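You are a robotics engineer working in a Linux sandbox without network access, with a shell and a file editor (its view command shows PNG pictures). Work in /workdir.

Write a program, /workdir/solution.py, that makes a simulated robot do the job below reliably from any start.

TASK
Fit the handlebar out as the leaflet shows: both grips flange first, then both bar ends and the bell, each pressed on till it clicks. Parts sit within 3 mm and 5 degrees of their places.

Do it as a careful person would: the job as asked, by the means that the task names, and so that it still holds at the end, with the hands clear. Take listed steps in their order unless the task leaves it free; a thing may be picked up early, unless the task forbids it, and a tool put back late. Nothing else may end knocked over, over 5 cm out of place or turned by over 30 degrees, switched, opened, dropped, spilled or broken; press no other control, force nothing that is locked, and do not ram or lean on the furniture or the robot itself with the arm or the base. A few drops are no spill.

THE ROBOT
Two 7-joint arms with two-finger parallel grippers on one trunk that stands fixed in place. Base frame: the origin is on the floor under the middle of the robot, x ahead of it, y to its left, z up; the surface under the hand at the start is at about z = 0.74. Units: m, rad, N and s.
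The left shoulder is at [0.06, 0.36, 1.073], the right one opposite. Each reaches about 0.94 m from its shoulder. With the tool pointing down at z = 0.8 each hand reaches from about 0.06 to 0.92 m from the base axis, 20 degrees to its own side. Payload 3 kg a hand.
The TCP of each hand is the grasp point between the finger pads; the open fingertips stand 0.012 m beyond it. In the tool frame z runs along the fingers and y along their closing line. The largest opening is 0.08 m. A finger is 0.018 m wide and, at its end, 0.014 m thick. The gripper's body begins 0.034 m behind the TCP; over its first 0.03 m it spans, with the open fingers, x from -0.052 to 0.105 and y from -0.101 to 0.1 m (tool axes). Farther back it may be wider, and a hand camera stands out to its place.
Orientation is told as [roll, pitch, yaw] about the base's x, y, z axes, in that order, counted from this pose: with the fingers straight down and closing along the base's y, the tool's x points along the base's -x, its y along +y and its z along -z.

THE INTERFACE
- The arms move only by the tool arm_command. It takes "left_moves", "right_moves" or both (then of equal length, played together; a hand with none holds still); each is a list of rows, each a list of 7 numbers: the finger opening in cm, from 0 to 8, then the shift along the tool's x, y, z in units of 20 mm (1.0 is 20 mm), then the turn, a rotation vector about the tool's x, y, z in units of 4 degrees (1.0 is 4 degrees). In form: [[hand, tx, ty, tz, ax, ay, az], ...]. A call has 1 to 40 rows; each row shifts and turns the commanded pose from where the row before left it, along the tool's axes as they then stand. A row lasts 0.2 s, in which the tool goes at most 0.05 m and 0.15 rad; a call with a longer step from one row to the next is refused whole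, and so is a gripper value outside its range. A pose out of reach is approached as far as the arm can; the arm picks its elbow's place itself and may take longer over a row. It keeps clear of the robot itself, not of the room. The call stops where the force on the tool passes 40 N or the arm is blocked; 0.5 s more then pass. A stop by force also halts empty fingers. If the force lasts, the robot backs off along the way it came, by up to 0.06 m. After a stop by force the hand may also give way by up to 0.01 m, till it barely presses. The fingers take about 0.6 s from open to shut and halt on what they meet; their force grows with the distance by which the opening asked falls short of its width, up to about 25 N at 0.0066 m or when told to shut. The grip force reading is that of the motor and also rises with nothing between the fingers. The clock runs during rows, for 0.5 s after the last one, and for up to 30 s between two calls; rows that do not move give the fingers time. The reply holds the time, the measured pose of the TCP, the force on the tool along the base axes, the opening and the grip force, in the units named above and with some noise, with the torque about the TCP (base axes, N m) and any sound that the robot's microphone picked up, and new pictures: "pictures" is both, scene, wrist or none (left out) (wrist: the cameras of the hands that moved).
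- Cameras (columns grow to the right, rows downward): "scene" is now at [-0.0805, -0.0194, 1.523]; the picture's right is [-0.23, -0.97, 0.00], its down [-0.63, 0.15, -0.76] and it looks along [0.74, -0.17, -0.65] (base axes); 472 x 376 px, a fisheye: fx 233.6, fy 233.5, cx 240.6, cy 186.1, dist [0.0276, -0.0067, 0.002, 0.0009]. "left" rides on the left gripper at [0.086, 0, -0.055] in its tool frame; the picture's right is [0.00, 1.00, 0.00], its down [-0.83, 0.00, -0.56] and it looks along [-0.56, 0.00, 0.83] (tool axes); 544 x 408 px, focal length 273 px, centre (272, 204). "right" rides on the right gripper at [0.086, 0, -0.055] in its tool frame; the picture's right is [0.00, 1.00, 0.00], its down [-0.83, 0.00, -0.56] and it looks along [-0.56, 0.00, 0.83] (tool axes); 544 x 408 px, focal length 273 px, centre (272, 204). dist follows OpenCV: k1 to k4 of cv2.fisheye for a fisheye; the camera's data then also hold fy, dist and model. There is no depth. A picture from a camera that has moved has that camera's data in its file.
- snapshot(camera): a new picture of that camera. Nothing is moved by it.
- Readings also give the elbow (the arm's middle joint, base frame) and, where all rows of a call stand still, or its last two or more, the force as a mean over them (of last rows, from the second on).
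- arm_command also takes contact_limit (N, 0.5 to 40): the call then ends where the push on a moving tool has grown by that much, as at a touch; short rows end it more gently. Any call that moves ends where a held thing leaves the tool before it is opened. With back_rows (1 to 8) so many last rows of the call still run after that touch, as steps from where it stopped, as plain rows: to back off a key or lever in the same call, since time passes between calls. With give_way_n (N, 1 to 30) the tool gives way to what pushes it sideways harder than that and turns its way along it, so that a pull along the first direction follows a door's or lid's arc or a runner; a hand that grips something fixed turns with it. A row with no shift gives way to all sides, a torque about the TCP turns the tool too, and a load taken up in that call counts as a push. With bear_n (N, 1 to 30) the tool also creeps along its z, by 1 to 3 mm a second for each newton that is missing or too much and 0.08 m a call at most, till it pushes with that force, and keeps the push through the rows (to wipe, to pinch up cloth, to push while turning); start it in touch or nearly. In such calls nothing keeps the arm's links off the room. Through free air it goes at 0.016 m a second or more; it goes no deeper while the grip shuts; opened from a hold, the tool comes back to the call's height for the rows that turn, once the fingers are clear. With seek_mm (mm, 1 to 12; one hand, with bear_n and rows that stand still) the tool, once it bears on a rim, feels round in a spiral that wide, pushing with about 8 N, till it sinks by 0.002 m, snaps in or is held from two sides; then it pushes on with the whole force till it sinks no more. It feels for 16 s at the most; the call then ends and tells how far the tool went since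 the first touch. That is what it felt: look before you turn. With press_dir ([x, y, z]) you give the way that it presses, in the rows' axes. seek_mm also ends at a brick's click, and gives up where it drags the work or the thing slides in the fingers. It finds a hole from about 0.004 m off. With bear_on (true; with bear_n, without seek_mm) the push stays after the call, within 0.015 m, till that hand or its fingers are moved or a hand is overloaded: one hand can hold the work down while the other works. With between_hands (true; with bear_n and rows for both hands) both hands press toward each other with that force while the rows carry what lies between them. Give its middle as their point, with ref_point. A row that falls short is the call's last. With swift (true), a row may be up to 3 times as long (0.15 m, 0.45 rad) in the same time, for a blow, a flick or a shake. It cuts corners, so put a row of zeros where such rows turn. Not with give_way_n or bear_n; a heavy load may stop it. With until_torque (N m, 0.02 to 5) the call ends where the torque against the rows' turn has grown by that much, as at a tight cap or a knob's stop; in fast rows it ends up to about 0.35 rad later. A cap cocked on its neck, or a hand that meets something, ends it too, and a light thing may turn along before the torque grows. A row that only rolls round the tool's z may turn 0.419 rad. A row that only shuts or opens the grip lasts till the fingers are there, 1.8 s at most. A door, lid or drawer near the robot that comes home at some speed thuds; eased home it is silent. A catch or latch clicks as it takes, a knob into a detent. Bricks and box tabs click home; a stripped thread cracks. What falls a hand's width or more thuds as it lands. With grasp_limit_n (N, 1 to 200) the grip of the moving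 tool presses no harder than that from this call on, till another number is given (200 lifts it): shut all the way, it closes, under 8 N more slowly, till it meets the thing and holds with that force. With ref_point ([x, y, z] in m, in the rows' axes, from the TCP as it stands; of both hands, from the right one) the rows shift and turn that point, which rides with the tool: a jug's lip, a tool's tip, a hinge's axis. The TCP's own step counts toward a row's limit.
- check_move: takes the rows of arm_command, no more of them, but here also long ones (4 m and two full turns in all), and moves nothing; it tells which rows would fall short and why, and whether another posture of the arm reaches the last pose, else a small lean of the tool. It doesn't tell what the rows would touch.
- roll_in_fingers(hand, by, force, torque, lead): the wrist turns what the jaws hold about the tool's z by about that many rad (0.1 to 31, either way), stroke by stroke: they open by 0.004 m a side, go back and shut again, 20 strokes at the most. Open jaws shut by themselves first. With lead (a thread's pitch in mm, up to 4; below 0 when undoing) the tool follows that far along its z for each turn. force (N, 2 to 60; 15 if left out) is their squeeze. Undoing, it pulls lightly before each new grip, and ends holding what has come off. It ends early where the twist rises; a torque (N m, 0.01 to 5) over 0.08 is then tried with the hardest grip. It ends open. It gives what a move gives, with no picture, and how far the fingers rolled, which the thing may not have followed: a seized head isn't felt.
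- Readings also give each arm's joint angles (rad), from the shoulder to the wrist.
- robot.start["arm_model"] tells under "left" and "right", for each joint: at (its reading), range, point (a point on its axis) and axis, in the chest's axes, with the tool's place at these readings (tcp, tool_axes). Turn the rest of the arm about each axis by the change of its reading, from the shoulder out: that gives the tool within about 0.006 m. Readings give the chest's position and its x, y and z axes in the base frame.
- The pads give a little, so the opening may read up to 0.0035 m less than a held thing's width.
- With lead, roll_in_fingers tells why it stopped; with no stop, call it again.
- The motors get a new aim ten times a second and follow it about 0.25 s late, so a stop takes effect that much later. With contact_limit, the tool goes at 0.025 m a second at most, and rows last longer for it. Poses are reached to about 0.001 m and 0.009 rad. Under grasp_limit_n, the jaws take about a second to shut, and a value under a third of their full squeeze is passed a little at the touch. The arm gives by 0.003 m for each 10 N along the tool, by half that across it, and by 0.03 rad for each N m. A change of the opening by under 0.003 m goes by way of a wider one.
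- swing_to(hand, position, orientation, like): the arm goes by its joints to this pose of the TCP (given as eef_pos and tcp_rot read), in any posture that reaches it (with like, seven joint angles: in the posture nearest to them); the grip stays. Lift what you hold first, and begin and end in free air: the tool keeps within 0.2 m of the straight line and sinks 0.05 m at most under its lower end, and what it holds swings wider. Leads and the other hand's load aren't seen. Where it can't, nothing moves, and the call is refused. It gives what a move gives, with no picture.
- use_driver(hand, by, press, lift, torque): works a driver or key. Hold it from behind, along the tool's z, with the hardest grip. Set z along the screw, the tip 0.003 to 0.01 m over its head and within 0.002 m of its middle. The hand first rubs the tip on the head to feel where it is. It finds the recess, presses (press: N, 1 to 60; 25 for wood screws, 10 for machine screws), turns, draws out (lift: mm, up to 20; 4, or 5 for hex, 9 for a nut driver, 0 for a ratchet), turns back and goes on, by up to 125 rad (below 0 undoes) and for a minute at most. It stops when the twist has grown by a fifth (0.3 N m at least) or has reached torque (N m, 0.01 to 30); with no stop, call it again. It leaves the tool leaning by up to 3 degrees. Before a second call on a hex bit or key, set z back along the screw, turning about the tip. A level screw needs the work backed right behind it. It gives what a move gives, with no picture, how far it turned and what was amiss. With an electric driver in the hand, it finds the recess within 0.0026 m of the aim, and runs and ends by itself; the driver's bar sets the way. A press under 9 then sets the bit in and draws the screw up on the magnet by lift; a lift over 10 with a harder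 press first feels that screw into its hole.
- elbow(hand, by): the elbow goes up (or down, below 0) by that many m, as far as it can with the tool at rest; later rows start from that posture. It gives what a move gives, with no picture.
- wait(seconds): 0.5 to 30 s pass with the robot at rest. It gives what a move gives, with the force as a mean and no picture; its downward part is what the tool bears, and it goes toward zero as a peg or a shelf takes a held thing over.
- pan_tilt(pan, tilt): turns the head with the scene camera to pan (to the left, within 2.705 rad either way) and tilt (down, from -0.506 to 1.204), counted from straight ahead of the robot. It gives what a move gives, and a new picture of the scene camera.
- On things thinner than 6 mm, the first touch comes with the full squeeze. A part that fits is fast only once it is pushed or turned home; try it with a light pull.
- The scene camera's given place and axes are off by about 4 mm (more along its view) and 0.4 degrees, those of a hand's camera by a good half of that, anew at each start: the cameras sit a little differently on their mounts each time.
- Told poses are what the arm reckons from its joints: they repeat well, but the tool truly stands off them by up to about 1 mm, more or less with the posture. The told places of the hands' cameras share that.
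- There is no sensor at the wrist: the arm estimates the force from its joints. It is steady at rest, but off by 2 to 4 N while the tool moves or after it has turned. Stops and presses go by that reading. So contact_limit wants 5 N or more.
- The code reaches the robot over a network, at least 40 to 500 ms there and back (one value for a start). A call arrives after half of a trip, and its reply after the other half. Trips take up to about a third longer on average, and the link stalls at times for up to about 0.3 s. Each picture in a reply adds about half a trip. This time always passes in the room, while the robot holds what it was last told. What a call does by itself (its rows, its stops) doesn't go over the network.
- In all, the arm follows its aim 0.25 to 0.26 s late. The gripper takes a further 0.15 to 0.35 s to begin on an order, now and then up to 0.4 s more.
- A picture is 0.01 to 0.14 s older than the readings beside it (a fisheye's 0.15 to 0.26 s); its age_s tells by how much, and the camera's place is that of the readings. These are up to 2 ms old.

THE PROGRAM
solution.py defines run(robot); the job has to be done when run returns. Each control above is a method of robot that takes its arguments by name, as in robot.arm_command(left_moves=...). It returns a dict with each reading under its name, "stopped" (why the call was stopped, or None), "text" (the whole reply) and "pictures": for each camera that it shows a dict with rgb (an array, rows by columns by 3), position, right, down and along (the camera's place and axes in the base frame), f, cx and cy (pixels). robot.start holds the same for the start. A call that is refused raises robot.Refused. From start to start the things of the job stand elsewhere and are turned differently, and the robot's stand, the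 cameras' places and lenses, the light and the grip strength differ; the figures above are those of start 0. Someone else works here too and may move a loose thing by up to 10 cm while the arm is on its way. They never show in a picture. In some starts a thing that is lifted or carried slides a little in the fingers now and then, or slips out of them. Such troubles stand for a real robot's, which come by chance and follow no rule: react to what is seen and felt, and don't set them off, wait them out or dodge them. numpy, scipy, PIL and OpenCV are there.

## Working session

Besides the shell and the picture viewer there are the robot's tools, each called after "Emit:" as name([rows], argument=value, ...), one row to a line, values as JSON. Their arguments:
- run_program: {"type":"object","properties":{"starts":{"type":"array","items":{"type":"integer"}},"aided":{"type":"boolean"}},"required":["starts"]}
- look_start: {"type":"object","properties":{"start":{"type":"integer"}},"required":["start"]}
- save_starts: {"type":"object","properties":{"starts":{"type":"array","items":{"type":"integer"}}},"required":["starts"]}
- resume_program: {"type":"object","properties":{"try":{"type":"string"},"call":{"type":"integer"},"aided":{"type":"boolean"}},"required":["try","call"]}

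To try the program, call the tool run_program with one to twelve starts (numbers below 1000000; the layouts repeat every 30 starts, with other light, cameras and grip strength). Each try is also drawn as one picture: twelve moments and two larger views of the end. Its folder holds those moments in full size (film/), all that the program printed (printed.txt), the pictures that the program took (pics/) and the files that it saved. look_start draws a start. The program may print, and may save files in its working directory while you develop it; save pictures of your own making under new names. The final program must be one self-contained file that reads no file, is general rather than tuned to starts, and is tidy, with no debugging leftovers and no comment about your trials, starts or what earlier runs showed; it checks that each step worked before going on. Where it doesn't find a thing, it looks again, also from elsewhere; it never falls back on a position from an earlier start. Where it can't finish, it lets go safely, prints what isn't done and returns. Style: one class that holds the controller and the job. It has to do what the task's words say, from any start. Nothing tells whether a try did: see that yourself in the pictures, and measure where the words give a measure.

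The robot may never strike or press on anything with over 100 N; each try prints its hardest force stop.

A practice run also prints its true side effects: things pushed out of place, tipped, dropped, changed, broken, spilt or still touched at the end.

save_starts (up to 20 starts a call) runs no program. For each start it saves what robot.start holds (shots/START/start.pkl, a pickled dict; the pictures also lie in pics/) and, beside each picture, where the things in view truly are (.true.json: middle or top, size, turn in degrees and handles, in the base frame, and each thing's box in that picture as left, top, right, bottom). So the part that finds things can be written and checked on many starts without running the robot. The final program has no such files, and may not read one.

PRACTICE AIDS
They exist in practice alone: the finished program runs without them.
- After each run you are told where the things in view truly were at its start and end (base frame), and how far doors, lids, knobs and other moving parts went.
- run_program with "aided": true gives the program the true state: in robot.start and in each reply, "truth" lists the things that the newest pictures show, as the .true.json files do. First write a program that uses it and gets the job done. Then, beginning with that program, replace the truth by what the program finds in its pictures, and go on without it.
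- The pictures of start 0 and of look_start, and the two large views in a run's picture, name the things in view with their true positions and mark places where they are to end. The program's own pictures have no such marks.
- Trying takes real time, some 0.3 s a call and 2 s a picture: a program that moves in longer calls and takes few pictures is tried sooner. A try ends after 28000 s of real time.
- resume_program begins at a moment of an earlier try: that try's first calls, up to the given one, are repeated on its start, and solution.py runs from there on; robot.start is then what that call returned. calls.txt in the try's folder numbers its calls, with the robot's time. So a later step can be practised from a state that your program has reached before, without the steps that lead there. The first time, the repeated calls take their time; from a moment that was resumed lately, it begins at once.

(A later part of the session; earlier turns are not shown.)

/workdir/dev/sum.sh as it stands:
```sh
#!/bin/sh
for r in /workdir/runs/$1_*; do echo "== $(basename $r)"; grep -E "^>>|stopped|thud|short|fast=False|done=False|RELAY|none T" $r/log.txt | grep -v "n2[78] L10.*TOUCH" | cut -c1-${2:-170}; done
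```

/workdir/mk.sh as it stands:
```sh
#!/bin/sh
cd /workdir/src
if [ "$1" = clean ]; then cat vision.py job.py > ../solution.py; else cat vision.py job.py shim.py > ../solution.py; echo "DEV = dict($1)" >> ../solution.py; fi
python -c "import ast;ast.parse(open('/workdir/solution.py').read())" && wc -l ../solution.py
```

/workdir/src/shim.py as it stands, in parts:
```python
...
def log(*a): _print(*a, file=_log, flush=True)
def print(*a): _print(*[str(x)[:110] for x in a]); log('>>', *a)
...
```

Emit:
run_program(starts=[24,27,28,29,11,13,16,17,30,31,32,33], aided=true)

```text
start 24: the program ran to its end; ended at 331 s after 150 calls; force stops 0; side effects: none; picture: runs/020_start24/film.png
truly, at the start (base frame, m): orange handlebar grip middle [0.536, 0.15, 0.775], turned -74.0 degrees; black bar end middle [0.536, 0.298, 0.775], turned -90.0 degrees; orange handlebar grip middle [0.536, -0.19, 0.775], turned -105.0 degrees; black bar end middle [0.536, -0.337, 0.775], turned -90.0 degrees; brass bell middle [0.598, 0.06, 0.768], turned 106.0 degrees; silver handlebar middle [0.676, -0.02, 0.828], turned -90.0 degrees; handlebar kit board middle [0.616, -0.02, 0.766], turned -90.0 degrees
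truly, at the end (base frame, m): orange handlebar grip middle [0.675, 0.132, 0.877], turned 179.0 degrees; orange handlebar grip middle [0.676, -0.172, 0.877], turned 1.0 degrees; brass bell middle [0.675, 0.036, 0.911], turned 135.0 degrees; white axle bolt pack middle [0.596, 0.65, 0.751], turned -86.0 degrees
All five parts are on.

start 27: the program ran to its end; ended at 361 s after 157 calls; force stops 0; side effects: none; picture: runs/020_start27/film.png
truly, at the start (base frame, m): orange handlebar grip middle [0.636, 0.05, 0.775], turned -76.0 degrees; black bar end middle [0.636, 0.198, 0.775], turned -90.0 degrees; orange handlebar grip middle [0.636, -0.29, 0.775], turned -103.0 degrees; black bar end middle [0.636, -0.437, 0.775], turned -90.0 degrees; brass bell middle [0.647, -0.071, 0.768], turned 34.0 degrees; silver handlebar middle [0.776, -0.12, 0.828], turned -90.0 degrees
truly, at the end (base frame, m): orange handlebar grip middle [0.776, 0.032, 0.877], turned -180.0 degrees; orange handlebar grip middle [0.776, -0.272, 0.877], turned 0.0 degrees; black bar end middle [0.776, -0.329, 0.877], turned 2.0 degrees; brass bell middle [0.776, -0.064, 0.911], turned 41.0 degrees; white axle bolt pack middle [0.696, 0.55, 0.751], turned -86.0 degrees
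bell: the bell does not lie as it did
All five parts are on.

start 28: the program ran to its end; ended at 371 s after 142 calls; force stops 0; side effects: none; picture: runs/020_start28/film.png
truly, at the start (base frame, m): orange handlebar grip middle [0.636, 0.05, 0.775], turned -79.0 degrees; black bar end middle [0.636, 0.197, 0.775], turned -90.0 degrees; orange handlebar grip middle [0.636, -0.29, 0.775], turned -100.0 degrees; black bar end middle [0.636, -0.437, 0.775], turned -90.0 degrees; brass bell middle [0.565, 0.23, 0.768], turned -52.0 degrees
truly, at the end (base frame, m): orange handlebar grip middle [0.775, 0.032, 0.877], turned 180.0 degrees; black bar end middle [0.775, 0.09, 0.877], turned 178.0 degrees; orange handlebar grip middle [0.776, -0.272, 0.877], turned 1.0 degrees; black bar end middle [0.776, -0.33, 0.877], turned 4.0 degrees; brass bell middle [0.775, -0.064, 0.911], turned -21.0 degrees; white axle bolt pack middle [0.696, 0.55, 0.751], turned -86.0 degrees
All five parts are on.

start 29: the program ran to its end; ended at 372 s after 150 calls; force stops 0; side effects: none; picture: runs/020_start29/film.png
truly, at the start (base frame, m): orange handlebar grip middle [0.636, 0.1, 0.775], turned -74.0 degrees; black bar end middle [0.636, 0.247, 0.775], turned -90.0 degrees; orange handlebar grip middle [0.636, -0.24, 0.775], turned -106.0 degrees; black bar end middle [0.636, -0.387, 0.775], turned -90.0 degrees; brass bell middle [0.716, 0.001, 0.768], turned -39.0 degrees; silver handlebar middle [0.776, -0.07, 0.828], turned -90.0 degrees; handlebar kit board middle [0.716, -0.07, 0.766], turned -90.0 degrees
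truly, at the end (base frame, m): orange handlebar grip middle [0.776, 0.082, 0.877], turned 173.0 degrees; orange handlebar grip middle [0.776, -0.222, 0.877], turned 179.0 degrees; black bar end middle [0.776, -0.28, 0.877], turned -122.0 degrees; brass bell middle [0.776, -0.014, 0.911], turned -109.0 degrees
All five parts are on.

start 11: the program ran to its end; ended at 308 s after 152 calls; force stops 0; side effects: none; picture: runs/020_start11/film.png
truly, at the start (base frame, m): orange handlebar grip middle [0.536, 0.2, 0.775], turned -79.0 degrees; black bar end middle [0.536, 0.347, 0.775], turned -90.0 degrees; orange handlebar grip middle [0.536, -0.14, 0.775], turned -101.0 degrees; black bar end middle [0.536, -0.287, 0.775], turned -90.0 degrees; brass bell middle [0.476, 0.069, 0.768], turned -21.0 degrees; silver handlebar middle [0.676, 0.03, 0.828], turned -90.0 degrees; handlebar kit board middle [0.616, 0.03, 0.766], turned -90.0 degrees
truly, at the end (base frame, m): orange handlebar grip middle [0.676, 0.182, 0.877], turned 23.0 degrees; orange handlebar grip middle [0.675, -0.122, 0.877], turned 0.0 degrees; black bar end middle [0.675, -0.18, 0.877], turned 3.0 degrees; brass bell middle [0.676, 0.086, 0.911], turned -11.0 degrees
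All five parts are on.

start 13: the program ran to its end; ended at 313 s after 148 calls; force stops 0; side effects: none; picture: runs/020_start13/film.png
truly, at the start (base frame, m): orange handlebar grip middle [0.586, 0.1, 0.775], turned -78.0 degrees; black bar end middle [0.586, 0.248, 0.775], turned -90.0 degrees; orange handlebar grip middle [0.586, -0.24, 0.775], turned -101.0 degrees; black bar end middle [0.586, -0.387, 0.775], turned -90.0 degrees; brass bell middle [0.548, 0.192, 0.768], turned -1.0 degrees; silver handlebar middle [0.726, -0.07, 0.828], turned -90.0 degrees
truly, at the end (base frame, m): orange handlebar grip middle [0.726, 0.082, 0.877], turned 0.0 degrees; black bar end middle [0.727, 0.14, 0.877], turned 129.0 degrees; orange handlebar grip middle [0.726, -0.222, 0.877], turned 176.0 degrees; black bar end middle [0.725, -0.28, 0.877], turned 3.0 degrees; brass bell middle [0.726, -0.014, 0.911], turned -20.0 degrees; white axle bolt pack middle [0.646, 0.6, 0.751], turned -86.0 degrees
All five parts are on.

start 16: the program ran to its end; ended at 338 s after 154 calls; force stops 0; side effects: none; picture: runs/020_start16/film.png
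truly, at the start (base frame, m): orange handlebar grip middle [0.586, 0.1, 0.775], turned -74.0 degrees; black bar end middle [0.586, 0.247, 0.775], turned -90.0 degrees; orange handlebar grip middle [0.586, -0.24, 0.775], turned -105.0 degrees; black bar end middle [0.586, -0.387, 0.775], turned -90.0 degrees; brass bell middle [0.655, 0.153, 0.768], turned -175.0 degrees; silver handlebar middle [0.726, -0.07, 0.828], turned -90.0 degrees
truly, at the end (base frame, m): orange handlebar grip middle [0.725, 0.082, 0.877], turned 42.0 degrees; orange handlebar grip middle [0.725, -0.222, 0.877], turned 0.0 degrees; black bar end middle [0.725, -0.28, 0.877], turned 4.0 degrees; brass bell middle [0.725, -0.014, 0.911], turned 165.0 degrees; white axle bolt pack middle [0.646, 0.6, 0.751], turned -86.0 degrees
All five parts are on.

start 17: the program ran to its end; ended at 347 s after 152 calls; force stops 0; side effects: none; picture: runs/020_start17/film.png
truly, at the start (base frame, m): orange handlebar grip middle [0.636, 0.15, 0.775], turned -75.0 degrees; black bar end middle [0.636, 0.297, 0.775], turned -90.0 degrees; orange handlebar grip middle [0.636, -0.19, 0.775], turned -105.0 degrees; black bar end middle [0.636, -0.337, 0.775], turned -90.0 degrees; brass bell middle [0.69, 0.028, 0.768], turned 156.0 degrees; silver handlebar middle [0.776, -0.02, 0.828], turned -90.0 degrees
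truly, at the end (base frame, m): orange handlebar grip middle [0.775, 0.132, 0.877], turned 0.0 degrees; orange handlebar grip middle [0.776, -0.172, 0.877], turned 179.0 degrees; black bar end middle [0.776, -0.23, 0.877], turned 3.0 degrees; brass bell middle [0.775, 0.036, 0.911], turned 116.0 degrees
All five parts are on.

start 30: the program ran to its end; ended at 325 s after 151 calls; force stops 0; side effects: none; picture: runs/020_start30/film.png
truly, at the start (base frame, m): orange handlebar grip middle [0.486, 0.15, 0.775], turned -80.0 degrees; black bar end middle [0.486, 0.298, 0.775], turned -90.0 degrees; orange handlebar grip middle [0.486, -0.19, 0.775], turned -100.0 degrees; black bar end middle [0.486, -0.337, 0.775], turned -90.0 degrees; brass bell middle [0.417, 0.04, 0.768], turned 69.0 degrees; silver handlebar middle [0.626, -0.02, 0.828], turned -90.0 degrees; handlebar kit board middle [0.566, -0.02, 0.766], turned -90.0 degrees; grease pot middle [0.726, -0.555, 0.762], turned -100.0 degrees
truly, at the end (base frame, m): orange handlebar grip middle [0.625, 0.132, 0.877], turned 179.0 degrees; orange handlebar grip middle [0.626, -0.172, 0.877], turned 1.0 degrees; black bar end middle [0.626, -0.229, 0.877], turned 0.0 degrees; brass bell middle [0.626, 0.036, 0.911], turned 84.0 degrees; white axle bolt pack middle [0.546, 0.65, 0.751], turned -86.0 degrees
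All five parts are on.

start 31: the program ran to its end; ended at 291 s after 145 calls; force stops 0; side effects: none; picture: runs/020_start31/film.png
truly, at the start (base frame, m): orange handlebar grip middle [0.486, 0.2, 0.775], turned -73.0 degrees; black bar end middle [0.486, 0.348, 0.775], turned -90.0 degrees; orange handlebar grip middle [0.486, -0.14, 0.775], turned -106.0 degrees; black bar end middle [0.486, -0.287, 0.775], turned -90.0 degrees; brass bell middle [0.566, 0.339, 0.768], turned 174.0 degrees; silver handlebar middle [0.626, 0.03, 0.828], turned -90.0 degrees; handlebar leaflet middle [0.966, -0.045, 0.873], turned -77.0 degrees; handlebar kit board middle [0.566, 0.03, 0.766], turned -90.0 degrees
truly, at the end (base frame, m): orange handlebar grip middle [0.624, 0.182, 0.877], turned 12.0 degrees; orange handlebar grip middle [0.627, -0.122, 0.877], turned 13.0 degrees; black bar end middle [0.627, -0.18, 0.877], turned 1.0 degrees; brass bell middle [0.625, 0.086, 0.911], turned 147.0 degrees; grease pot middle [0.726, -0.505, 0.762], turned -100.0 degrees
All five parts are on.

start 32: the program ran to its end; ended at 311 s after 149 calls; force stops 0; side effects: none; picture: runs/020_start32/film.png
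truly, at the start (base frame, m): orange handlebar grip middle [0.586, 0.2, 0.775], turned -76.0 degrees; black bar end middle [0.586, 0.348, 0.775], turned -90.0 degrees; orange handlebar grip middle [0.586, -0.14, 0.775], turned -104.0 degrees; black bar end middle [0.586, -0.287, 0.775], turned -90.0 degrees; brass bell middle [0.602, 0.068, 0.768], turned 84.0 degrees; silver handlebar middle [0.726, 0.03, 0.828], turned -90.0 degrees
truly, at the end (base frame, m): orange handlebar grip middle [0.726, 0.182, 0.877], turned 177.0 degrees; orange handlebar grip middle [0.726, -0.122, 0.877], turned 180.0 degrees; black bar end middle [0.726, -0.18, 0.877], turned 0.0 degrees; brass bell middle [0.726, 0.086, 0.911], turned 64.0 degrees
All five parts are on.

start 33: the program ran to its end; ended at 301 s after 147 calls; force stops 0; side effects: none; picture: runs/020_start33/film.png
truly, at the start (base frame, m): orange handlebar grip middle [0.586, 0.2, 0.775], turned -79.0 degrees; black bar end middle [0.586, 0.348, 0.775], turned -90.0 degrees; orange handlebar grip middle [0.586, -0.14, 0.775], turned -101.0 degrees; black bar end middle [0.586, -0.287, 0.775], turned -90.0 degrees; brass bell middle [0.534, 0.058, 0.768], turned -41.0 degrees; silver handlebar middle [0.726, 0.03, 0.828], turned -90.0 degrees
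truly, at the end (base frame, m): orange handlebar grip middle [0.725, 0.182, 0.877], turned 169.0 degrees; orange handlebar grip middle [0.726, -0.122, 0.877], turned 1.0 degrees; black bar end middle [0.726, -0.179, 0.877], turned -1.0 degrees; brass bell middle [0.726, 0.086, 0.911], turned -31.0 degrees
All five parts are on.
```

```bash
cd /workdir && dev/sum.sh 020
```

```text
== 020_start11
>> All five parts are on.
== 020_start13
>> All five parts are on.
== 020_start16
>> All five parts are on.
== 020_start17
>> All five parts are on.
== 020_start24
>> All five parts are on.
== 020_start27
>> bell: the bell does not lie as it did
>> All five parts are on.
== 020_start28
>> All five parts are on.
== 020_start29
#20 t55 l n29 L10 [776.1 168.4 880.9] [  0.    0.6 -89.7] F [-1.4, -1.7, -0.6] g30.0 stopped in row 11 (left hand): TOUCH 
>> All five parts are on.
== 020_start30
#103 t228 r n3 L10 [ 626.7 -258.4  878. ] [-0.2  0.1 89.8] F [-0.3, -0.8, 2.3] g30.2 stopped in row 3 (right hand): TOUCH 
#104 t229 r n3 L10 [ 626.3 -257.9  878.3] [-0.3  0.1 89.5] F [0.2, -2.8, 1.4] g30.2 stopped in row 3 (right hand): TOUCH 
>> All five parts are on.
== 020_start31
>> All five parts are on.
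== 020_start32
#107 t226 r n3 L10 [ 726.6 -206.6  880. ] [ 0.3  0.5 88.8] F [0.4, 2.8, 0.6] g30.2 stopped in row 3 (right hand): TOUCH 
>> All five parts are on.
== 020_start33
>> All five parts are on.
```

```bash
cd /workdir && cat > dev/slides.py <<'E'
import sys,glob,re,numpy as np
for run in sys.argv[1:]:
  for d in sorted(glob.glob(f'/workdir/runs/{run}_*')):
    L=open(d+'/log.txt').read().split('\n'); last=None; o=[]
    for l in L:
        m=re.match(r'  = (take|see_held|has_slid) \(.*?\) (True |False )?\[(.*?)\] t(\S+)',l)
        if not m: continue
        p=np.array(m[3].split(),float); t=float(m[4])
        if m[1]=='take': last=(p,t); o.append('|')
        elif m[1]=='see_held':
            if np.linalg.norm(p-last[0])>1.2 or abs(t-last[1])>2.5: o.append(f'{(p-last[0]).round(1)} {t-last[1]:.1f}')
            last=(p,t)
        elif m[2].strip()=='True': o.append('SLID')
    print(d[-11:],' '.join(o))
E
python dev/slides.py 019 020; sed -n 1,200p runs/020_start33/log.txt | cut -c1-210 | sed -n 8,50p
```

```text
019_start12 | [-0.5 -1.9 -0.7] 0.1 | | | [-0.9  1.4 -0.7] -2.1 |
019_start15 | | | [-0.1  0.8 -1.8] -0.2 | |
019_start19 | | | [-0.3 -1.6 -2.1] -0.2 | [ 0.1 -1.  -1.3] 0.9 | [-1.2  0.5  0.7] 0.1
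019_start20 | | | | [-0.4  1.3 -1.3] -0.2 |
019_start21 | | [-0.1  1.5 -0.9] 0.1 | [ 0.5  1.1 -1.6] -0.1 | [ 0.   1.3 -0.3] 0.2 | [ 0.1 -0.4  2. ] -1.0
019_start22 | | | [-0.6  1.3 -0.6] -0.3 | [-0.2 -1.3 -1. ] 0.5 |
020_start11 | | | | [ 0.3 -0.9 -2.3] 0.0 |
020_start13 | [-0.5 -1.1 -0.6] 0.4 | | | |
020_start16 | | | [ 0.2  1.2 -0.8] 0.0 | [ 0.  -1.2 -0.1] 0.8 |
020_start17 | [-0.6 -1.4 -0.7] 0.7 | | [-0.5  1.1 -1.6] -1.5 | [ 0.3 -1.6 -1.1] 0.5 |
020_start24 | | | | [-0.5 -0.9 -1.1] -0.1 |
020_start27 | | | [-0.5 -1.5 -0.6] -0.4 | [-0.6 -1.  -0.9] 1.8 | [-1.3  0.   0.4] -0.9
020_start28 | [-0.1 -1.4 -0.2] 0.2 | | [ 0.2  1.4 -1.1] 1.6 | [ 0.3 -0.8 -1.2] 1.0 | [-0.9  0.5  0.7] 0.6
020_start29 | | | | |
020_start30 | | | | [-0.3 -0.9 -2.2] 0.2 | [-0.3 -0.3  1.3] 0.5
020_start31 | [ 0.  -0.4  1.6] -0.4 | | [ 0.  -1.7 -0.6] -0.4 | |
020_start32 | [-0.2 -0.4  2. ] 0.2 | | [-0.4 -1.7 -2.2] 0.1 | [ 0.2 -1.4 -0.8] 0.5 |
020_start33 | | | [-0.3  1.1 -1.5] -0.3 | [ 0.1 -1.7 -1.3] 0.1 |
  = sightings (0.7s) bar end: [718.4  66.2 765.3] t108.0 y89.3 s0.55; [587.2 353.7 768.7] t90.0 y-90.1 s0.78 T end [586. 348. 775.] t90 | end [ 586. -287.  775.] t90
  = sightings (0.7s) bar end: [583.8 163.8 766.3] t115.7 y93.8 s0.56; [ 585.5 -291.2  768.8] t90.2 y90.1 s0.75 T end [586. 348. 775.] t90 | end [ 586. -287.  775.] t90
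  = survey (3.9s) grip [ 584.4 -139.1  772.9] t90.0 y90.1 s0.84; grip [583.4 203.3 773.3] t91.6 y-89.1 s0.86; bell [532.3  60.1 747.9] t178.4 y-65.9 s0.79; bar end [718.4  66.2 765.3] t108.0 y89.3 s0.55; bar en
#3 t10 r n10 [ 399.9 -400.2 1051.3] [0.2 0.1 0. ] F [0.5, 0.2, -0.9] g80.0  
#4 t12 l n7 pic [583.7 203.3 956.8] [ 0.   0.3 -0.1] F [-0.8, -3.2, 0.2] g80.0  
  = sightings (0.2s) grip: [586.5 200.7 774. ] t89.8 y-90.2 s0.79 T grip [586. 200. 775.] t90 | grip [ 586. -140.  775.] t90
  = find (0.3s) [586.5 200.7 774. ] t89.8 y-90.2 s0.79
  = plan (0.5s) left held [0. 0. 3.] t90.0 y180.0 cost 0.81 grasp [586.5 200.7 777. ] t179.8 y-90.2 yaw -90 tool [725.9 182.4 879.5] t180.0 y-90.0 yaw -90
#6 t17 l n16 pic [781.4 182.4 927.5] [  0.2   0.2 -89.9] F [-1.4, -4.4, -2.1] g80.0  
#7 t19 l n5 pic [670.9 182.8 927.6] [  0.2   0.1 -89.9] F [-0.9, -5.6, -4.0] g80.0  
  = see_bar (1.3s) [726.1  31.1 877.4] [-0.1 -0.1  0. ] s0.85 T handlebar [726.  30. 828.] t0
#8 t23 l n11 pic [586.6 201.2 821.4] [  0.   -0.1 -90. ] F [-0.3, -4.8, -1.5] g80.0  
  = approach (2.3s) [585.9 200.8 775.2] t90.3 y-90.0 s0.79
#9 t25 l n3 [586.1 200.9 810. ] [  0.    0.4 -90. ] F [-1.5, -3.7, -2.6] g44.0  
#10 t27 l n8 L8 [586.3 200.6 778.4] [  0.    0.4 -90. ] F [-1.6, -0.6, 1.0] g44.0  
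#11 t28 l n1 pic [586.1 200.7 778.2] [  0.    0.4 -90. ] F [-1.4, 0.3, 0.8] g44.0  
#12 t29 l n1 [586.1 200.7 778.3] [  0.    0.4 -90. ] F [-1.2, 0.5, 0.6] g44.0  
#13 t31 l n4 [586.1 200.7 778.3] [  0.    0.4 -90. ] F [-1.1, 0.6, 1.0] g30.1  
  = take (2.4s) [ 0.  -0.1  3.1] t90.2 y-180.0
#14 t32 l n5 L10 [586.5 200.6 798.3] [  0.    0.4 -90. ] F [1.5, -0.2, -3.4] g30.1  
  carry 3 corners 23 rows
#15 t38 l n24 pic [725.8 342.8 880. ] [  0.    0.4 -90. ] F [2.6, -2.5, -1.8] g30.1  
  = see_held (0.0s) [-0.3  0.   3.1] t90.7 y-180.0 s0.75 world [725.8 342.5 876.9] t89.7 y-90.0 T grip [726. 342. 877.] t90 | grip [ 586. -140.  775.] t90
#16 t39 l n3 [726.2 309.9 880.3] [  0.    0.4 -90. ] F [0.4, -0.2, 0.4] g30.1  
#17 t40 l n1 pic [726.2 310.1 880.3] [  0.    0.4 -90. ] F [0.5, -0.3, -0.3] g30.1  
  = see_held (0.0s) [-0.3 -0.   3.1] t90.7 y180.0 s0.76 world [726.2 309.8 877.2] t89.7 y-90.0 T grip [726. 309. 877.] t90 | grip [ 586. -140.  775.] t90
  = has_slid (0.0s) False [-0.3  0.   3.1] t90.7 y-180.0
#18 t42 l n9 L9 [726.8 298.1 880. ] [  0.    0.4 -90. ] F [1.2, 2.5, -0.9] g30.1  
#19 t49 l n28 L10 [726.5 186.4 879.6] [  0.    0.4 -90. ] F [-1.1, 0.9, 1.6] g30.1  
#20 t50 l n3 [726.4 185.3 879.5] [  0.    0.4 -90. ] F [-1.8, 0.0, 2.6] g30.1  
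#21 t51 l n3 [726.8 184.  879.8] [  0.    0.5 -90.1] F [-0.8, 0.9, 1.8] g30.1  
#22 t52 l n3 [726.6 183.6 879.9] [  0.    0.5 -90. ] F [-1.1, 2.8, 1.7] g30.1  
#23 t54 l n3 [726.6 182.8 880.3] [  0.    0.5 -90. ] F [-1.7, 2.7, -0.1] g30.1  ['heard: snap']
  = press (0.0s) left grip fast=True clicked=True
#24 t54 l n1 [727.1 183.  880. ] [  0.    0.4 -90.2] F [-2.2, -1.7, -0.3] g30.1  
#25 t56 l n4 [727.  183.1 878.7] [  0.    0.4 -89.7] F [-1.5, -3.3, -1.2] g50.2  
#26 t57 l n4 [726.6 183.  919.2] [  0.    0.3 -89.7] F [-0.2, -2.2, -2.8] g50.2  
#27 t60 l n8 pic [781.2 183.5 926.3] [ -0.1   0.4 -89.7] F [0.3, -2.4, -2.2] g50.2  
#28 t61 l n5 pic [671.3 183.1 926.7] [  0.1   0.4 -89.7] F [0.5, -2.4, -2.3] g50.2  
  = see_bar (1.0s) [726.2  33.5 877.6] [-0.6 -0.1 -0.2] s0.81 T handlebar [726.  31. 829.] t1
  = inspect (1.6s) left grip done=True [726.3 184.5 875.2] t89.1 y-90.1 s0.76 off [-0.8  0.4  0.6] t0.3 y-24.9 T grip [726. 184. 875.] t91 | grip [ 586. -140.  775.] t90
#29 t66 l n15 [ 399.6  399.9 1049.6] [-0.1 -0.2  0.3] F [1.6, -1.8, 0.2] g50.2  
#30 t70 r n13 pic [ 584.9 -140.   956.4] [0. 0. 0.] F [-0.2, -1.1, 0.0] g80.0  
```

```bash
cd /workdir && cp -r src tmp/src_020 && ./mk.sh "drop={'grip':1,'bar end':1,'bell':1}"
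```

```text
1234 ../solution.py
```

Emit:
run_program(starts=[40,41,42,43,44,45,46,47], aided=true)

```text
start 40: the program ran to its end; ended at 483 s after 234 calls; force stops 0; side effects: none; picture: runs/021_start40/film.png
truly, at the start (base frame, m): orange handlebar grip middle [0.486, 0.05, 0.775], turned -80.0 degrees; black bar end middle [0.486, 0.197, 0.775], turned -90.0 degrees; orange handlebar grip middle [0.486, -0.29, 0.775], turned -100.0 degrees; black bar end middle [0.486, -0.437, 0.775], turned -90.0 degrees; brass bell middle [0.409, 0.002, 0.768], turned 121.0 degrees; silver handlebar middle [0.626, -0.12, 0.828], turned -90.0 degrees; handlebar kit board middle [0.566, -0.12, 0.766], turned -90.0 degrees
truly, at the end (base frame, m): orange handlebar grip middle [0.625, 0.032, 0.877], turned 0.0 degrees; orange handlebar grip middle [0.626, -0.272, 0.877], turned -180.0 degrees; black bar end middle [0.627, -0.331, 0.877], turned 66.0 degrees; brass bell middle [0.625, -0.064, 0.911], turned 117.0 degrees; white axle bolt pack middle [0.546, 0.55, 0.751], turned -86.0 degrees; silver handlebar middle [0.626, -0.12, 0.828], turned -90.0 degrees; paste pot middle [0.726, 0.415, 0.761], turned -100.0 degrees; handlebar kit board middle [0.566, -0.12, 0.766], turned -90.0 degrees
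left grip: the grip has slipped out of the fingers
right grip: the grip has slipped out of the fingers
left bar end: the bar end has slipped out of the fingers
right bar end: the bar end has slipped out of the fingers
bell: the bell has slipped out of the fingers
All five parts are on.

start 41: the program ran to its end; ended at 544 s after 251 calls; force stops 0; side effects: none; picture: runs/021_start41/film.png
truly, at the start (base frame, m): orange handlebar grip middle [0.536, 0.2, 0.775], turned -79.0 degrees; black bar end middle [0.536, 0.347, 0.775], turned -90.0 degrees; orange handlebar grip middle [0.536, -0.14, 0.775], turned -101.0 degrees; black bar end middle [0.536, -0.287, 0.775], turned -90.0 degrees; brass bell middle [0.476, 0.069, 0.768], turned -21.0 degrees; silver handlebar middle [0.676, 0.03, 0.828], turned -90.0 degrees; handlebar kit board middle [0.616, 0.03, 0.766], turned -90.0 degrees; grease pot middle [0.776, -0.505, 0.762], turned -100.0 degrees
truly, at the end (base frame, m): orange handlebar grip middle [0.675, 0.182, 0.877], turned 179.0 degrees; orange handlebar grip middle [0.677, -0.122, 0.877], turned -180.0 degrees; black bar end middle [0.677, -0.181, 0.877], turned -177.0 degrees; brass bell middle [0.676, 0.086, 0.911], turned -57.0 degrees
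left grip: the grip has slipped out of the fingers
left grip: the grip does not lie as it did
right grip: the grip has slipped out of the fingers
left bar end: the bar end has slipped out of the fingers
right bar end: the bar end has slipped out of the fingers
bell: the bell has slipped out of the fingers
All five parts are on.

start 42: the program ran to its end; ended at 533 s after 234 calls; force stops 0; side effects: none; picture: runs/021_start42/film.png
truly, at the start (base frame, m): orange handlebar grip middle [0.636, 0.25, 0.775], turned -74.0 degrees; black bar end middle [0.636, 0.397, 0.775], turned -90.0 degrees; orange handlebar grip middle [0.636, -0.09, 0.775], turned -105.0 degrees; black bar end middle [0.636, -0.237, 0.775], turned -90.0 degrees; brass bell middle [0.693, 0.319, 0.768], turned -5.0 degrees
truly, at the end (base frame, m): orange handlebar grip middle [0.776, 0.232, 0.877], turned 178.0 degrees; orange handlebar grip middle [0.776, -0.072, 0.877], turned 0.0 degrees; black bar end middle [0.776, -0.131, 0.877], turned 180.0 degrees; brass bell middle [0.776, 0.136, 0.911], turned 19.0 degrees
left grip: the grip has slipped out of the fingers
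right grip: the grip has slipped out of the fingers
left bar end: the bar end has slipped out of the fingers
right bar end: the bar end has slipped out of the fingers
bell: the bell has slipped out of the fingers
All five parts are on.

start 43: the program ran to its end; ended at 736 s after 308 calls; force stops 0; side effects: none; picture: runs/021_start43/film.png
truly, at the start (base frame, m): orange handlebar grip middle [0.586, 0.1, 0.775], turned -78.0 degrees; black bar end middle [0.586, 0.248, 0.775], turned -90.0 degrees; orange handlebar grip middle [0.586, -0.24, 0.775], turned -101.0 degrees; black bar end middle [0.586, -0.387, 0.775], turned -90.0 degrees; brass bell middle [0.548, 0.192, 0.768], turned -1.0 degrees; silver handlebar middle [0.726, -0.07, 0.828], turned -90.0 degrees
truly, at the end (base frame, m): orange handlebar grip middle [0.725, 0.082, 0.877], turned 177.0 degrees; orange handlebar grip middle [0.727, -0.222, 0.877], turned 0.0 degrees; black bar end middle [0.727, -0.279, 0.877], turned 160.0 degrees; brass bell middle [0.726, -0.014, 0.911], turned 21.0 degrees; white axle bolt pack middle [0.646, 0.6, 0.751], turned -86.0 degrees
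left grip: the grip has slipped out of the fingers
right grip: the grip has slipped out of the fingers
left bar end: the bar end has slipped out of the fingers
right bar end: the bar end has slipped out of the fingers
bell: the bell has slipped out of the fingers
bell: the bell has slipped out of the fingers
All five parts are on.

start 44: the program ran to its end; ended at 637 s after 249 calls; force stops 0; side effects: none; picture: runs/021_start44/film.png
truly, at the start (base frame, m): orange handlebar grip middle [0.536, 0.15, 0.775], turned -73.0 degrees; black bar end middle [0.536, 0.298, 0.775], turned -90.0 degrees; orange handlebar grip middle [0.536, -0.19, 0.775], turned -106.0 degrees; black bar end middle [0.536, -0.337, 0.775], turned -90.0 degrees; brass bell middle [0.621, 0.079, 0.768], turned -105.0 degrees; silver handlebar middle [0.676, -0.02, 0.828], turned -90.0 degrees
truly, at the end (base frame, m): orange handlebar grip middle [0.675, 0.132, 0.877], turned 160.0 degrees; orange handlebar grip middle [0.677, -0.172, 0.877], turned -180.0 degrees; black bar end middle [0.677, -0.23, 0.877], turned 0.0 degrees; brass bell middle [0.675, 0.036, 0.911], turned -148.0 degrees; white axle bolt pack middle [0.596, 0.65, 0.751], turned -86.0 degrees
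left grip: the grip has slipped out of the fingers
right grip: the grip does not lie as it did
right grip: the grip has slipped out of the fingers
left bar end: the bar end has slipped out of the fingers
right bar end: the bar end has slipped out of the fingers
bell: the bell has slipped out of the fingers
All five parts are on.

start 45: the program ran to its end; ended at 647 s after 298 calls; force stops 0; side effects: none; picture: runs/021_start45/film.png
truly, at the start (base frame, m): orange handlebar grip middle [0.586, 0.05, 0.775], turned -74.0 degrees; black bar end middle [0.586, 0.198, 0.775], turned -90.0 degrees; orange handlebar grip middle [0.586, -0.29, 0.775], turned -106.0 degrees; black bar end middle [0.586, -0.437, 0.775], turned -90.0 degrees; brass bell middle [0.663, 0.059, 0.768], turned 13.0 degrees; silver handlebar middle [0.726, -0.12, 0.828], turned -90.0 degrees
truly, at the end (base frame, m): orange handlebar grip middle [0.726, 0.032, 0.877], turned 180.0 degrees; black bar end middle [0.726, 0.09, 0.877], turned 10.0 degrees; orange handlebar grip middle [0.726, -0.272, 0.877], turned 0.0 degrees; black bar end middle [0.726, -0.33, 0.877], turned 8.0 degrees; brass bell middle [0.726, -0.064, 0.911], turned 28.0 degrees; white axle bolt pack middle [0.646, 0.55, 0.751], turned -86.0 degrees
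left grip: the grip has slipped out of the fingers
right grip: the grip has slipped out of the fingers
left bar end: the bar end has slipped out of the fingers
right bar end: the bar end has slipped out of the fingers
bell: the bell has slipped out of the fingers
bell: the bell does not lie as it did
All five parts are on.

start 46: the program ran to its end; ended at 1029 s after 349 calls; force stops 0; side effects: none; picture: runs/021_start46/film.png
truly, at the start (base frame, m): orange handlebar grip middle [0.586, 0.1, 0.775], turned -74.0 degrees; black bar end middle [0.586, 0.247, 0.775], turned -90.0 degrees; orange handlebar grip middle [0.586, -0.24, 0.775], turned -105.0 degrees; black bar end middle [0.586, -0.387, 0.775], turned -90.0 degrees; brass bell middle [0.655, 0.153, 0.768], turned -175.0 degrees; silver handlebar middle [0.726, -0.07, 0.828], turned -90.0 degrees; handlebar kit board middle [0.666, -0.07, 0.766], turned -90.0 degrees
truly, at the end (base frame, m): orange handlebar grip middle [0.727, 0.082, 0.877], turned 0.0 degrees; black bar end middle [0.727, 0.139, 0.877], turned 1.0 degrees; orange handlebar grip middle [0.725, -0.222, 0.877], turned 180.0 degrees; black bar end middle [0.735, -0.18, 0.768], turned -72.0 degrees; brass bell middle [0.69, 0.196, 0.768], turned -176.0 degrees; white axle bolt pack middle [0.646, 0.6, 0.751], turned -86.0 degrees
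left grip: the grip has slipped out of the fingers
right grip: the grip has slipped out of the fingers
left bar end: the bar end has slipped out of the fingers
right bar end: the bar end has slipped out of the fingers
right bar end: there is no way to take hold of the bar end
right bar end: there is no way to take hold of the bar end
right bar end: there is no way to take hold of the bar end
right bar end: no bar end is to be seen
right bar end: the bar end does not lie as it did
right bar end: no bar end is to be seen
right bar end: no bar end is to be seen
right bar end: no bar end is to be seen
right bar end: no bar end is to be seen
right bar end: no bar end is to be seen
right bar end: the bar end does not lie as it did
right bar end: no bar end is to be seen
right bar end: no bar end is to be seen
Not done: right bar end, bell

start 47: the program ran to its end; ended at 766 s after 219 calls; force stops 0; side effects: hb grip r on the floor; picture: runs/021_start47/film.png
truly, at the start (base frame, m): orange handlebar grip middle [0.636, 0.15, 0.775], turned -75.0 degrees; black bar end middle [0.636, 0.297, 0.775], turned -90.0 degrees; orange handlebar grip middle [0.636, -0.19, 0.775], turned -105.0 degrees; black bar end middle [0.636, -0.337, 0.775], turned -90.0 degrees; brass bell middle [0.69, 0.028, 0.768], turned 156.0 degrees; silver handlebar middle [0.776, -0.02, 0.828], turned -90.0 degrees
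truly, at the end (base frame, m): orange handlebar grip middle [0.776, 0.133, 0.875], turned -180.0 degrees; black bar end middle [0.636, 0.297, 0.775], turned -90.0 degrees; black bar end middle [0.636, -0.339, 0.775], turned -88.0 degrees; brass bell middle [0.69, 0.028, 0.768], turned 156.0 degrees
left grip: the grip has slipped out of the fingers
right grip: the grip has slipped out of the fingers
right grip: no grip is to be seen
right grip: no grip is to be seen
right grip: no grip is to be seen
right grip: no grip is to be seen
right grip: no grip is to be seen
right grip: no grip is to be seen
right grip: no grip is to be seen
right grip: no grip is to be seen
right grip: no grip is to be seen
right grip: no grip is to be seen
right grip: no grip is to be seen
right grip: no grip is to be seen
right grip: no grip is to be seen
Not done: right grip, left bar end, right bar end, bell
```

```bash
cd /workdir && dev/sum.sh 021 150 | grep -v "^#"
```

```text
== 021_start40
>> left grip: the grip has slipped out of the fingers
>> right grip: the grip has slipped out of the fingers
>> left bar end: the bar end has slipped out of the fingers
>> right bar end: the bar end has slipped out of the fingers
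>> bell: the bell has slipped out of the fingers
>> All five parts are on.
== 021_start41
>> left grip: the grip has slipped out of the fingers
>> left grip: the grip does not lie as it did
>> right grip: the grip has slipped out of the fingers
>> left bar end: the bar end has slipped out of the fingers
>> right bar end: the bar end has slipped out of the fingers
>> bell: the bell has slipped out of the fingers
  = press (0.0s) bell fast=False clicked=False
>> All five parts are on.
== 021_start42
>> left grip: the grip has slipped out of the fingers
>> right grip: the grip has slipped out of the fingers
>> left bar end: the bar end has slipped out of the fingers
>> right bar end: the bar end has slipped out of the fingers
>> bell: the bell has slipped out of the fingers
>> All five parts are on.
== 021_start43
>> left grip: the grip has slipped out of the fingers
>> right grip: the grip has slipped out of the fingers
>> left bar end: the bar end has slipped out of the fingers
>> right bar end: the bar end has slipped out of the fingers
>> bell: the bell has slipped out of the fingers
>> bell: the bell has slipped out of the fingers
  = plan (4.4s) right held [-7.2  0.   5.2] t110.0 y180.0 cost 79.42 grasp [582.5  78.7 789.8] t139.7 y101.2 yaw 148 RELAY
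  = plan (4.3s) right held [-12.4   0.   -9.5] t150.0 y180.0 cost 112.29 grasp [621.5  -1.3 769. ] t150.1 y38.2 yaw 40 RELAY
  = plan (2.5s) right held [5.1 0.  8.5] t80.0 y0.0 cost 70.93 grasp [585.5 -30.8 779.3] t150.7 y159.5 yaw -1 RELAY
>> All five parts are on.
== 021_start44
>> left grip: the grip has slipped out of the fingers
>> right grip: the grip does not lie as it did
>> right grip: the grip has slipped out of the fingers
>> left bar end: the bar end has slipped out of the fingers
>> right bar end: the bar end has slipped out of the fingers
>> bell: the bell has slipped out of the fingers
>> All five parts are on.
== 021_start45
>> left grip: the grip has slipped out of the fingers
>> right grip: the grip has slipped out of the fingers
>> left bar end: the bar end has slipped out of the fingers
  = plan (1.9s) left held [0.  2.4 3. ] t90.0 y-90.0 cost 9.04 grasp [622.  186.6 766.1] t179.7 y-90.7 yaw -1 RELAY
>> right bar end: the bar end has slipped out of the fingers
  = plan (1.9s) right held [ 0.  -2.4  3. ] t90.0 y90.0 cost 9.01 grasp [ 635.8 -423.   764.7] t179.3 y-90.1 yaw -0 RELAY
>> bell: the bell has slipped out of the fingers
>> bell: the bell does not lie as it did
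>> All five parts are on.
== 021_start46
>> left grip: the grip has slipped out of the fingers
  = press (0.0s) left grip fast=False clicked=False
>> right grip: the grip has slipped out of the fingers
>> left bar end: the bar end has slipped out of the fingers
>> right bar end: the bar end has slipped out of the fingers
>> right bar end: there is no way to take hold of the bar end
>> right bar end: there is no way to take hold of the bar end
>> right bar end: there is no way to take hold of the bar end
>> right bar end: no bar end is to be seen
>> right bar end: the bar end does not lie as it did
>> right bar end: no bar end is to be seen
>> right bar end: no bar end is to be seen
>> right bar end: no bar end is to be seen
>> right bar end: no bar end is to be seen
>> right bar end: no bar end is to be seen
  = plan (3.9s) left held [ 1.4  0.  14.3] t30.0 y0.0 cost 22.25 grasp [693.9 206.4 795.5] t140.5 y-105.0 yaw -102 RELAY
>> right bar end: the bar end does not lie as it did
>> right bar end: no bar end is to be seen
>> right bar end: no bar end is to be seen
>> Not done: right bar end, bell
== 021_start47
>> left grip: the grip has slipped out of the fingers
>> right grip: the grip has slipped out of the fingers
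>> right grip: no grip is to be seen
>> right grip: no grip is to be seen
>> right grip: no grip is to be seen
>> right grip: no grip is to be seen
>> right grip: no grip is to be seen
>> right grip: no grip is to be seen
>> right grip: no grip is to be seen
>> right grip: no grip is to be seen
>> right grip: no grip is to be seen
>> right grip: no grip is to be seen
>> right grip: no grip is to be seen
>> right grip: no grip is to be seen
>> right grip: no grip is to be seen
>> Not done: right grip, left bar end, right bar end, bell
```

```bash
cd /workdir && grep -n "DROP" runs/021_start43/log.txt | tail -1; awk '/DROP/{n++} n>=5' runs/021_start43/log.txt | grep -v "sightings" | cut -c1-200 | head -60
```

```text
288:  DROP
  DROP
#194 t439 r n11 [623.8 104.  877.8] [-0.1  0.4 80.3] F [0.3, 0.2, 0.0] g79.8  
#195 t442 r n4 [623.7 104.  878.9] [-0.1  0.4 80. ] F [0.2, -0.7, -0.4] g0.0  
>> bell: the bell has slipped out of the fingers
#196 t442 r n1 [623.  104.4 876.2] [-0.1  0.4 80. ] F [0.4, -0.1, 0.2] g0.0  
#197 t444 r n4 [623.  104.3 876.3] [-0.1  0.4 80. ] F [0.2, -0.3, 0.6] g20.0  
#198 t446 r n4 [623.  104.5 916.2] [-0.1  0.4 79.9] F [0.9, -0.2, -0.5] g20.0  
#199 t451 r n22 [ 399.6 -398.6 1052.8] [-0.2 -0.1 -0.1] F [-1.3, 2.7, 0.2] g20.0  
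#200 t455 l n14 pic [624.2 102.3 957.9] [0.  0.1 0. ] F [2.8, 0.1, 3.5] g50.3  
  = find (1.8s) [602.  133.7 753.3] t177.3 y71.4 s0.69
#201 t462 l n13 [ 401.7  399.3 1051.3] [0.  0.2 0. ] F [1.9, -1.2, 5.2] g50.3  
  = plan (0.7s) right held [ 0.  0. 17.] t0.0 y0.0 cost 1.19 grasp [601.8 132.9 770.3] t177.3 y71.4 yaw 40 tool [725.9 -14.5 911.9] t179.5 y-0.1 yaw 70
#203 t467 r n19 pic [682.7  28.7 957.3] [-0.4  0.1 70. ] F [0.4, 0.9, -0.5] g79.6  
#204 t469 r n5 pic [786.2  -9.1 958.3] [-6.  -5.7 70.5] F [0.1, 0.8, -0.8] g79.6  
  = see_bar (3.1s) [726.2 -70.4 876.4] [ 0.1 -0.4  0.1] s0.75 T handlebar [726. -70. 828.] t0
#205 t476 r n15 pic [601.1 130.7 813. ] [ 1.2 -1.9 40.1] F [0.0, -0.6, 0.8] g79.6  
  = approach (4.4s) [601.1 132.2 762.1] t179.4 y67.2 s0.69
#206 t478 r n3 [600.2 132.  809.4] [ 0.3 -0.6 40.1] F [-0.2, 1.6, 0.8] g51.6  
#207 t480 r n8 L8 [600.5 132.3 776.5] [ 0.3 -0.6 40.1] F [0.8, -0.6, -1.1] g51.6  
#208 t481 r n1 pic [600.6 132.3 776.6] [ 0.3 -0.6 40.1] F [0.3, -0.6, -0.5] g51.6  
#209 t482 r n1 [599.8 131.4 778.6] [-0.9 -0.4 40.1] F [-0.1, -0.2, -1.9] g51.6  
#210 t483 r n1 [600.  131.  780.4] [-0.9 -0.4 40.1] F [0.3, 0.3, -1.6] g51.6  
#211 t485 r n4 [599.9 131.1 780.3] [-0.9 -0.4 40.1] F [0.0, -0.4, -1.6] g38.0  
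  = take (4.5s) [-0.4  0.1 16.5] t0.3 y144.8
#212 t487 r n5 L10 [599.8 132.  799.7] [-0.8 -0.3 40.1] F [1.6, -0.1, 0.6] g38.0  
  carry 3 corners 24 rows
#213 t489 r n25 pic [599.9  85.3 870.9] [-0.9 -0.5 49.3] F [1.7, -0.8, 0.7] g0.0 stopped in row 8 (right hand): the held thing left the tool; the commanded pose is now the measured one 
>> bell: the bell has slipped out of the fingers
#214 t490 r n1 [599.   86.8 869.9] [-0.8 -0.4 49.4] F [1.8, -0.8, -1.2] g0.0  
#215 t492 r n4 [599.   86.8 869.9] [-0.8 -0.4 49.4] F [2.0, -1.1, -1.2] g20.0  
#216 t494 r n4 [598.6  86.7 909.7] [-0.8 -0.4 49.4] F [1.1, -1.2, -1.2] g20.0  
#217 t499 r n21 [ 400.6 -399.2 1052.5] [-0.1 -0.1  0.2] F [0.2, -0.7, 0.9] g20.0  
#218 t502 l n14 pic [601.8  84.6 955.9] [0.  0.2 0. ] F [2.8, -0.5, 5.3] g50.3  
  = find (1.6s) [576.   84.6 789. ] t47.6 y170.2 s0.80
#219 t512 l n13 [ 401.7  399.5 1051.5] [-0.2 -0.1  0. ] F [2.2, -1.9, 4.2] g50.3  
  = plan (4.4s) right held [-7.2  0.   5.2] t110.0 y180.0 cost 79.42 grasp [582.5  78.7 789.8] t139.7 y101.2 yaw 148 RELAY
#221 t520 r n33 pic [586.9  51.5 823.4] [-32.  -26.1 156.1] F [-0.9, 1.0, 2.7] g80.0  
  = approach (4.9s) [575.1  84.5 789.1] t47.9 y169.4 s0.80
#222 t522 r n3 [585.4  59.7 814. ] [-31.5 -26.  155.4] F [-0.9, 0.3, 1.2] g52.0  
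#223 t524 r n8 L8 [580.1  80.2 790.4] [-31.3 -26.1 155.3] F [-1.2, -0.7, 3.9] g52.0  
#224 t525 r n1 pic [580.1  80.2 790.4] [-31.3 -26.1 155.3] F [-0.6, -0.5, 3.5] g52.0  
#225 t526 r n1 [580.1  80.4 790.2] [-31.2 -26.3 155.2] F [-1.3, -0.2, 4.5] g52.0  
#226 t527 r n1 [580.9  78.7 790.7] [-31.1 -26.4 155.2] F [-1.5, -1.0, 4.9] g52.0  
#227 t528 r n1 [581.2  79.  791. ] [-31.1 -26.4 155.2] F [-1.6, -1.1, 5.1] g52.0  
#228 t529 r n1 [581.1  78.5 790.8] [-31.1 -26.5 155.2] F [-4.7, -0.9, 7.6] g52.0  
#229 t531 r n4 [581.6  77.2 790.7] [-31.1 -26.5 155. ] F [-5.1, -2.8, 7.1] g38.4  
  = take (5.1s) [-7.1 -0.6  6.2] t109.9 y179.5
#230 t533 r n5 L10 [585.8  64.2 804. ] [-31.5 -26.2 155.2] F [-0.8, 1.0, -0.6] g38.4  
#231 t535 r n8 pic [598.5   1.1 951.7] [-31.5 -26.2 155.2] F [-0.8, 0.9, 0.3] g38.4  
  = see_held (0.0s) [-5.6  0.2  4.1] t108.8 y179.1 s0.80 world [593.3   5.6 951. ] t48.9 y169.1 T bell [605.   4. 941.] t131
  = lay_tool (0.1s) [572.5 -20.6 780.2] t120.0 y0.1 part [573.2 -20.8 773.3] t131.2 y-178.7
#233 t542 r n25 [571.5 -19.6 809.5] [  -0.4   59.9 -179.9] F [-1.3, 1.6, -7.9] g38.0  
#234 t546 r n16 L6 [571.9 -19.6 778.1] [  -0.3   59.9 -179.9] F [0.2, -0.3, 2.2] g38.0  
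  = lay_down (0.1s) 
#235 t546 r n1 [571.  -18.2 777. ] [  -0.3   59.9 -179.9] F [1.7, -0.6, 1.2] g38.0  
#236 t548 r n4 [571.  -18.3 777. ] [  -0.3   59.9 -179.9] F [1.3, -0.2, 1.6] g58.0  
#237 t550 r n4 [535.9 -19.  797. ] [  -0.3   59.9 -179.9] F [0.7, -2.0, 1.8] g58.0  
#238 t559 r n40 [ 402.6 -387.6 1048.9] [0.  1.8 5.5] F [0.6, -1.6, 5.9] g58.0  
#239 t560 r n1 [ 400.8 -398.3 1051.3] [0.  0.4 0.1] F [1.5, -1.6, 5.8] g58.0  
#240 t564 l n17 pic [574.6 -22.1 956.7] [0.  0.2 0. ] F [2.2, -1.1, 5.3] g50.3  
```

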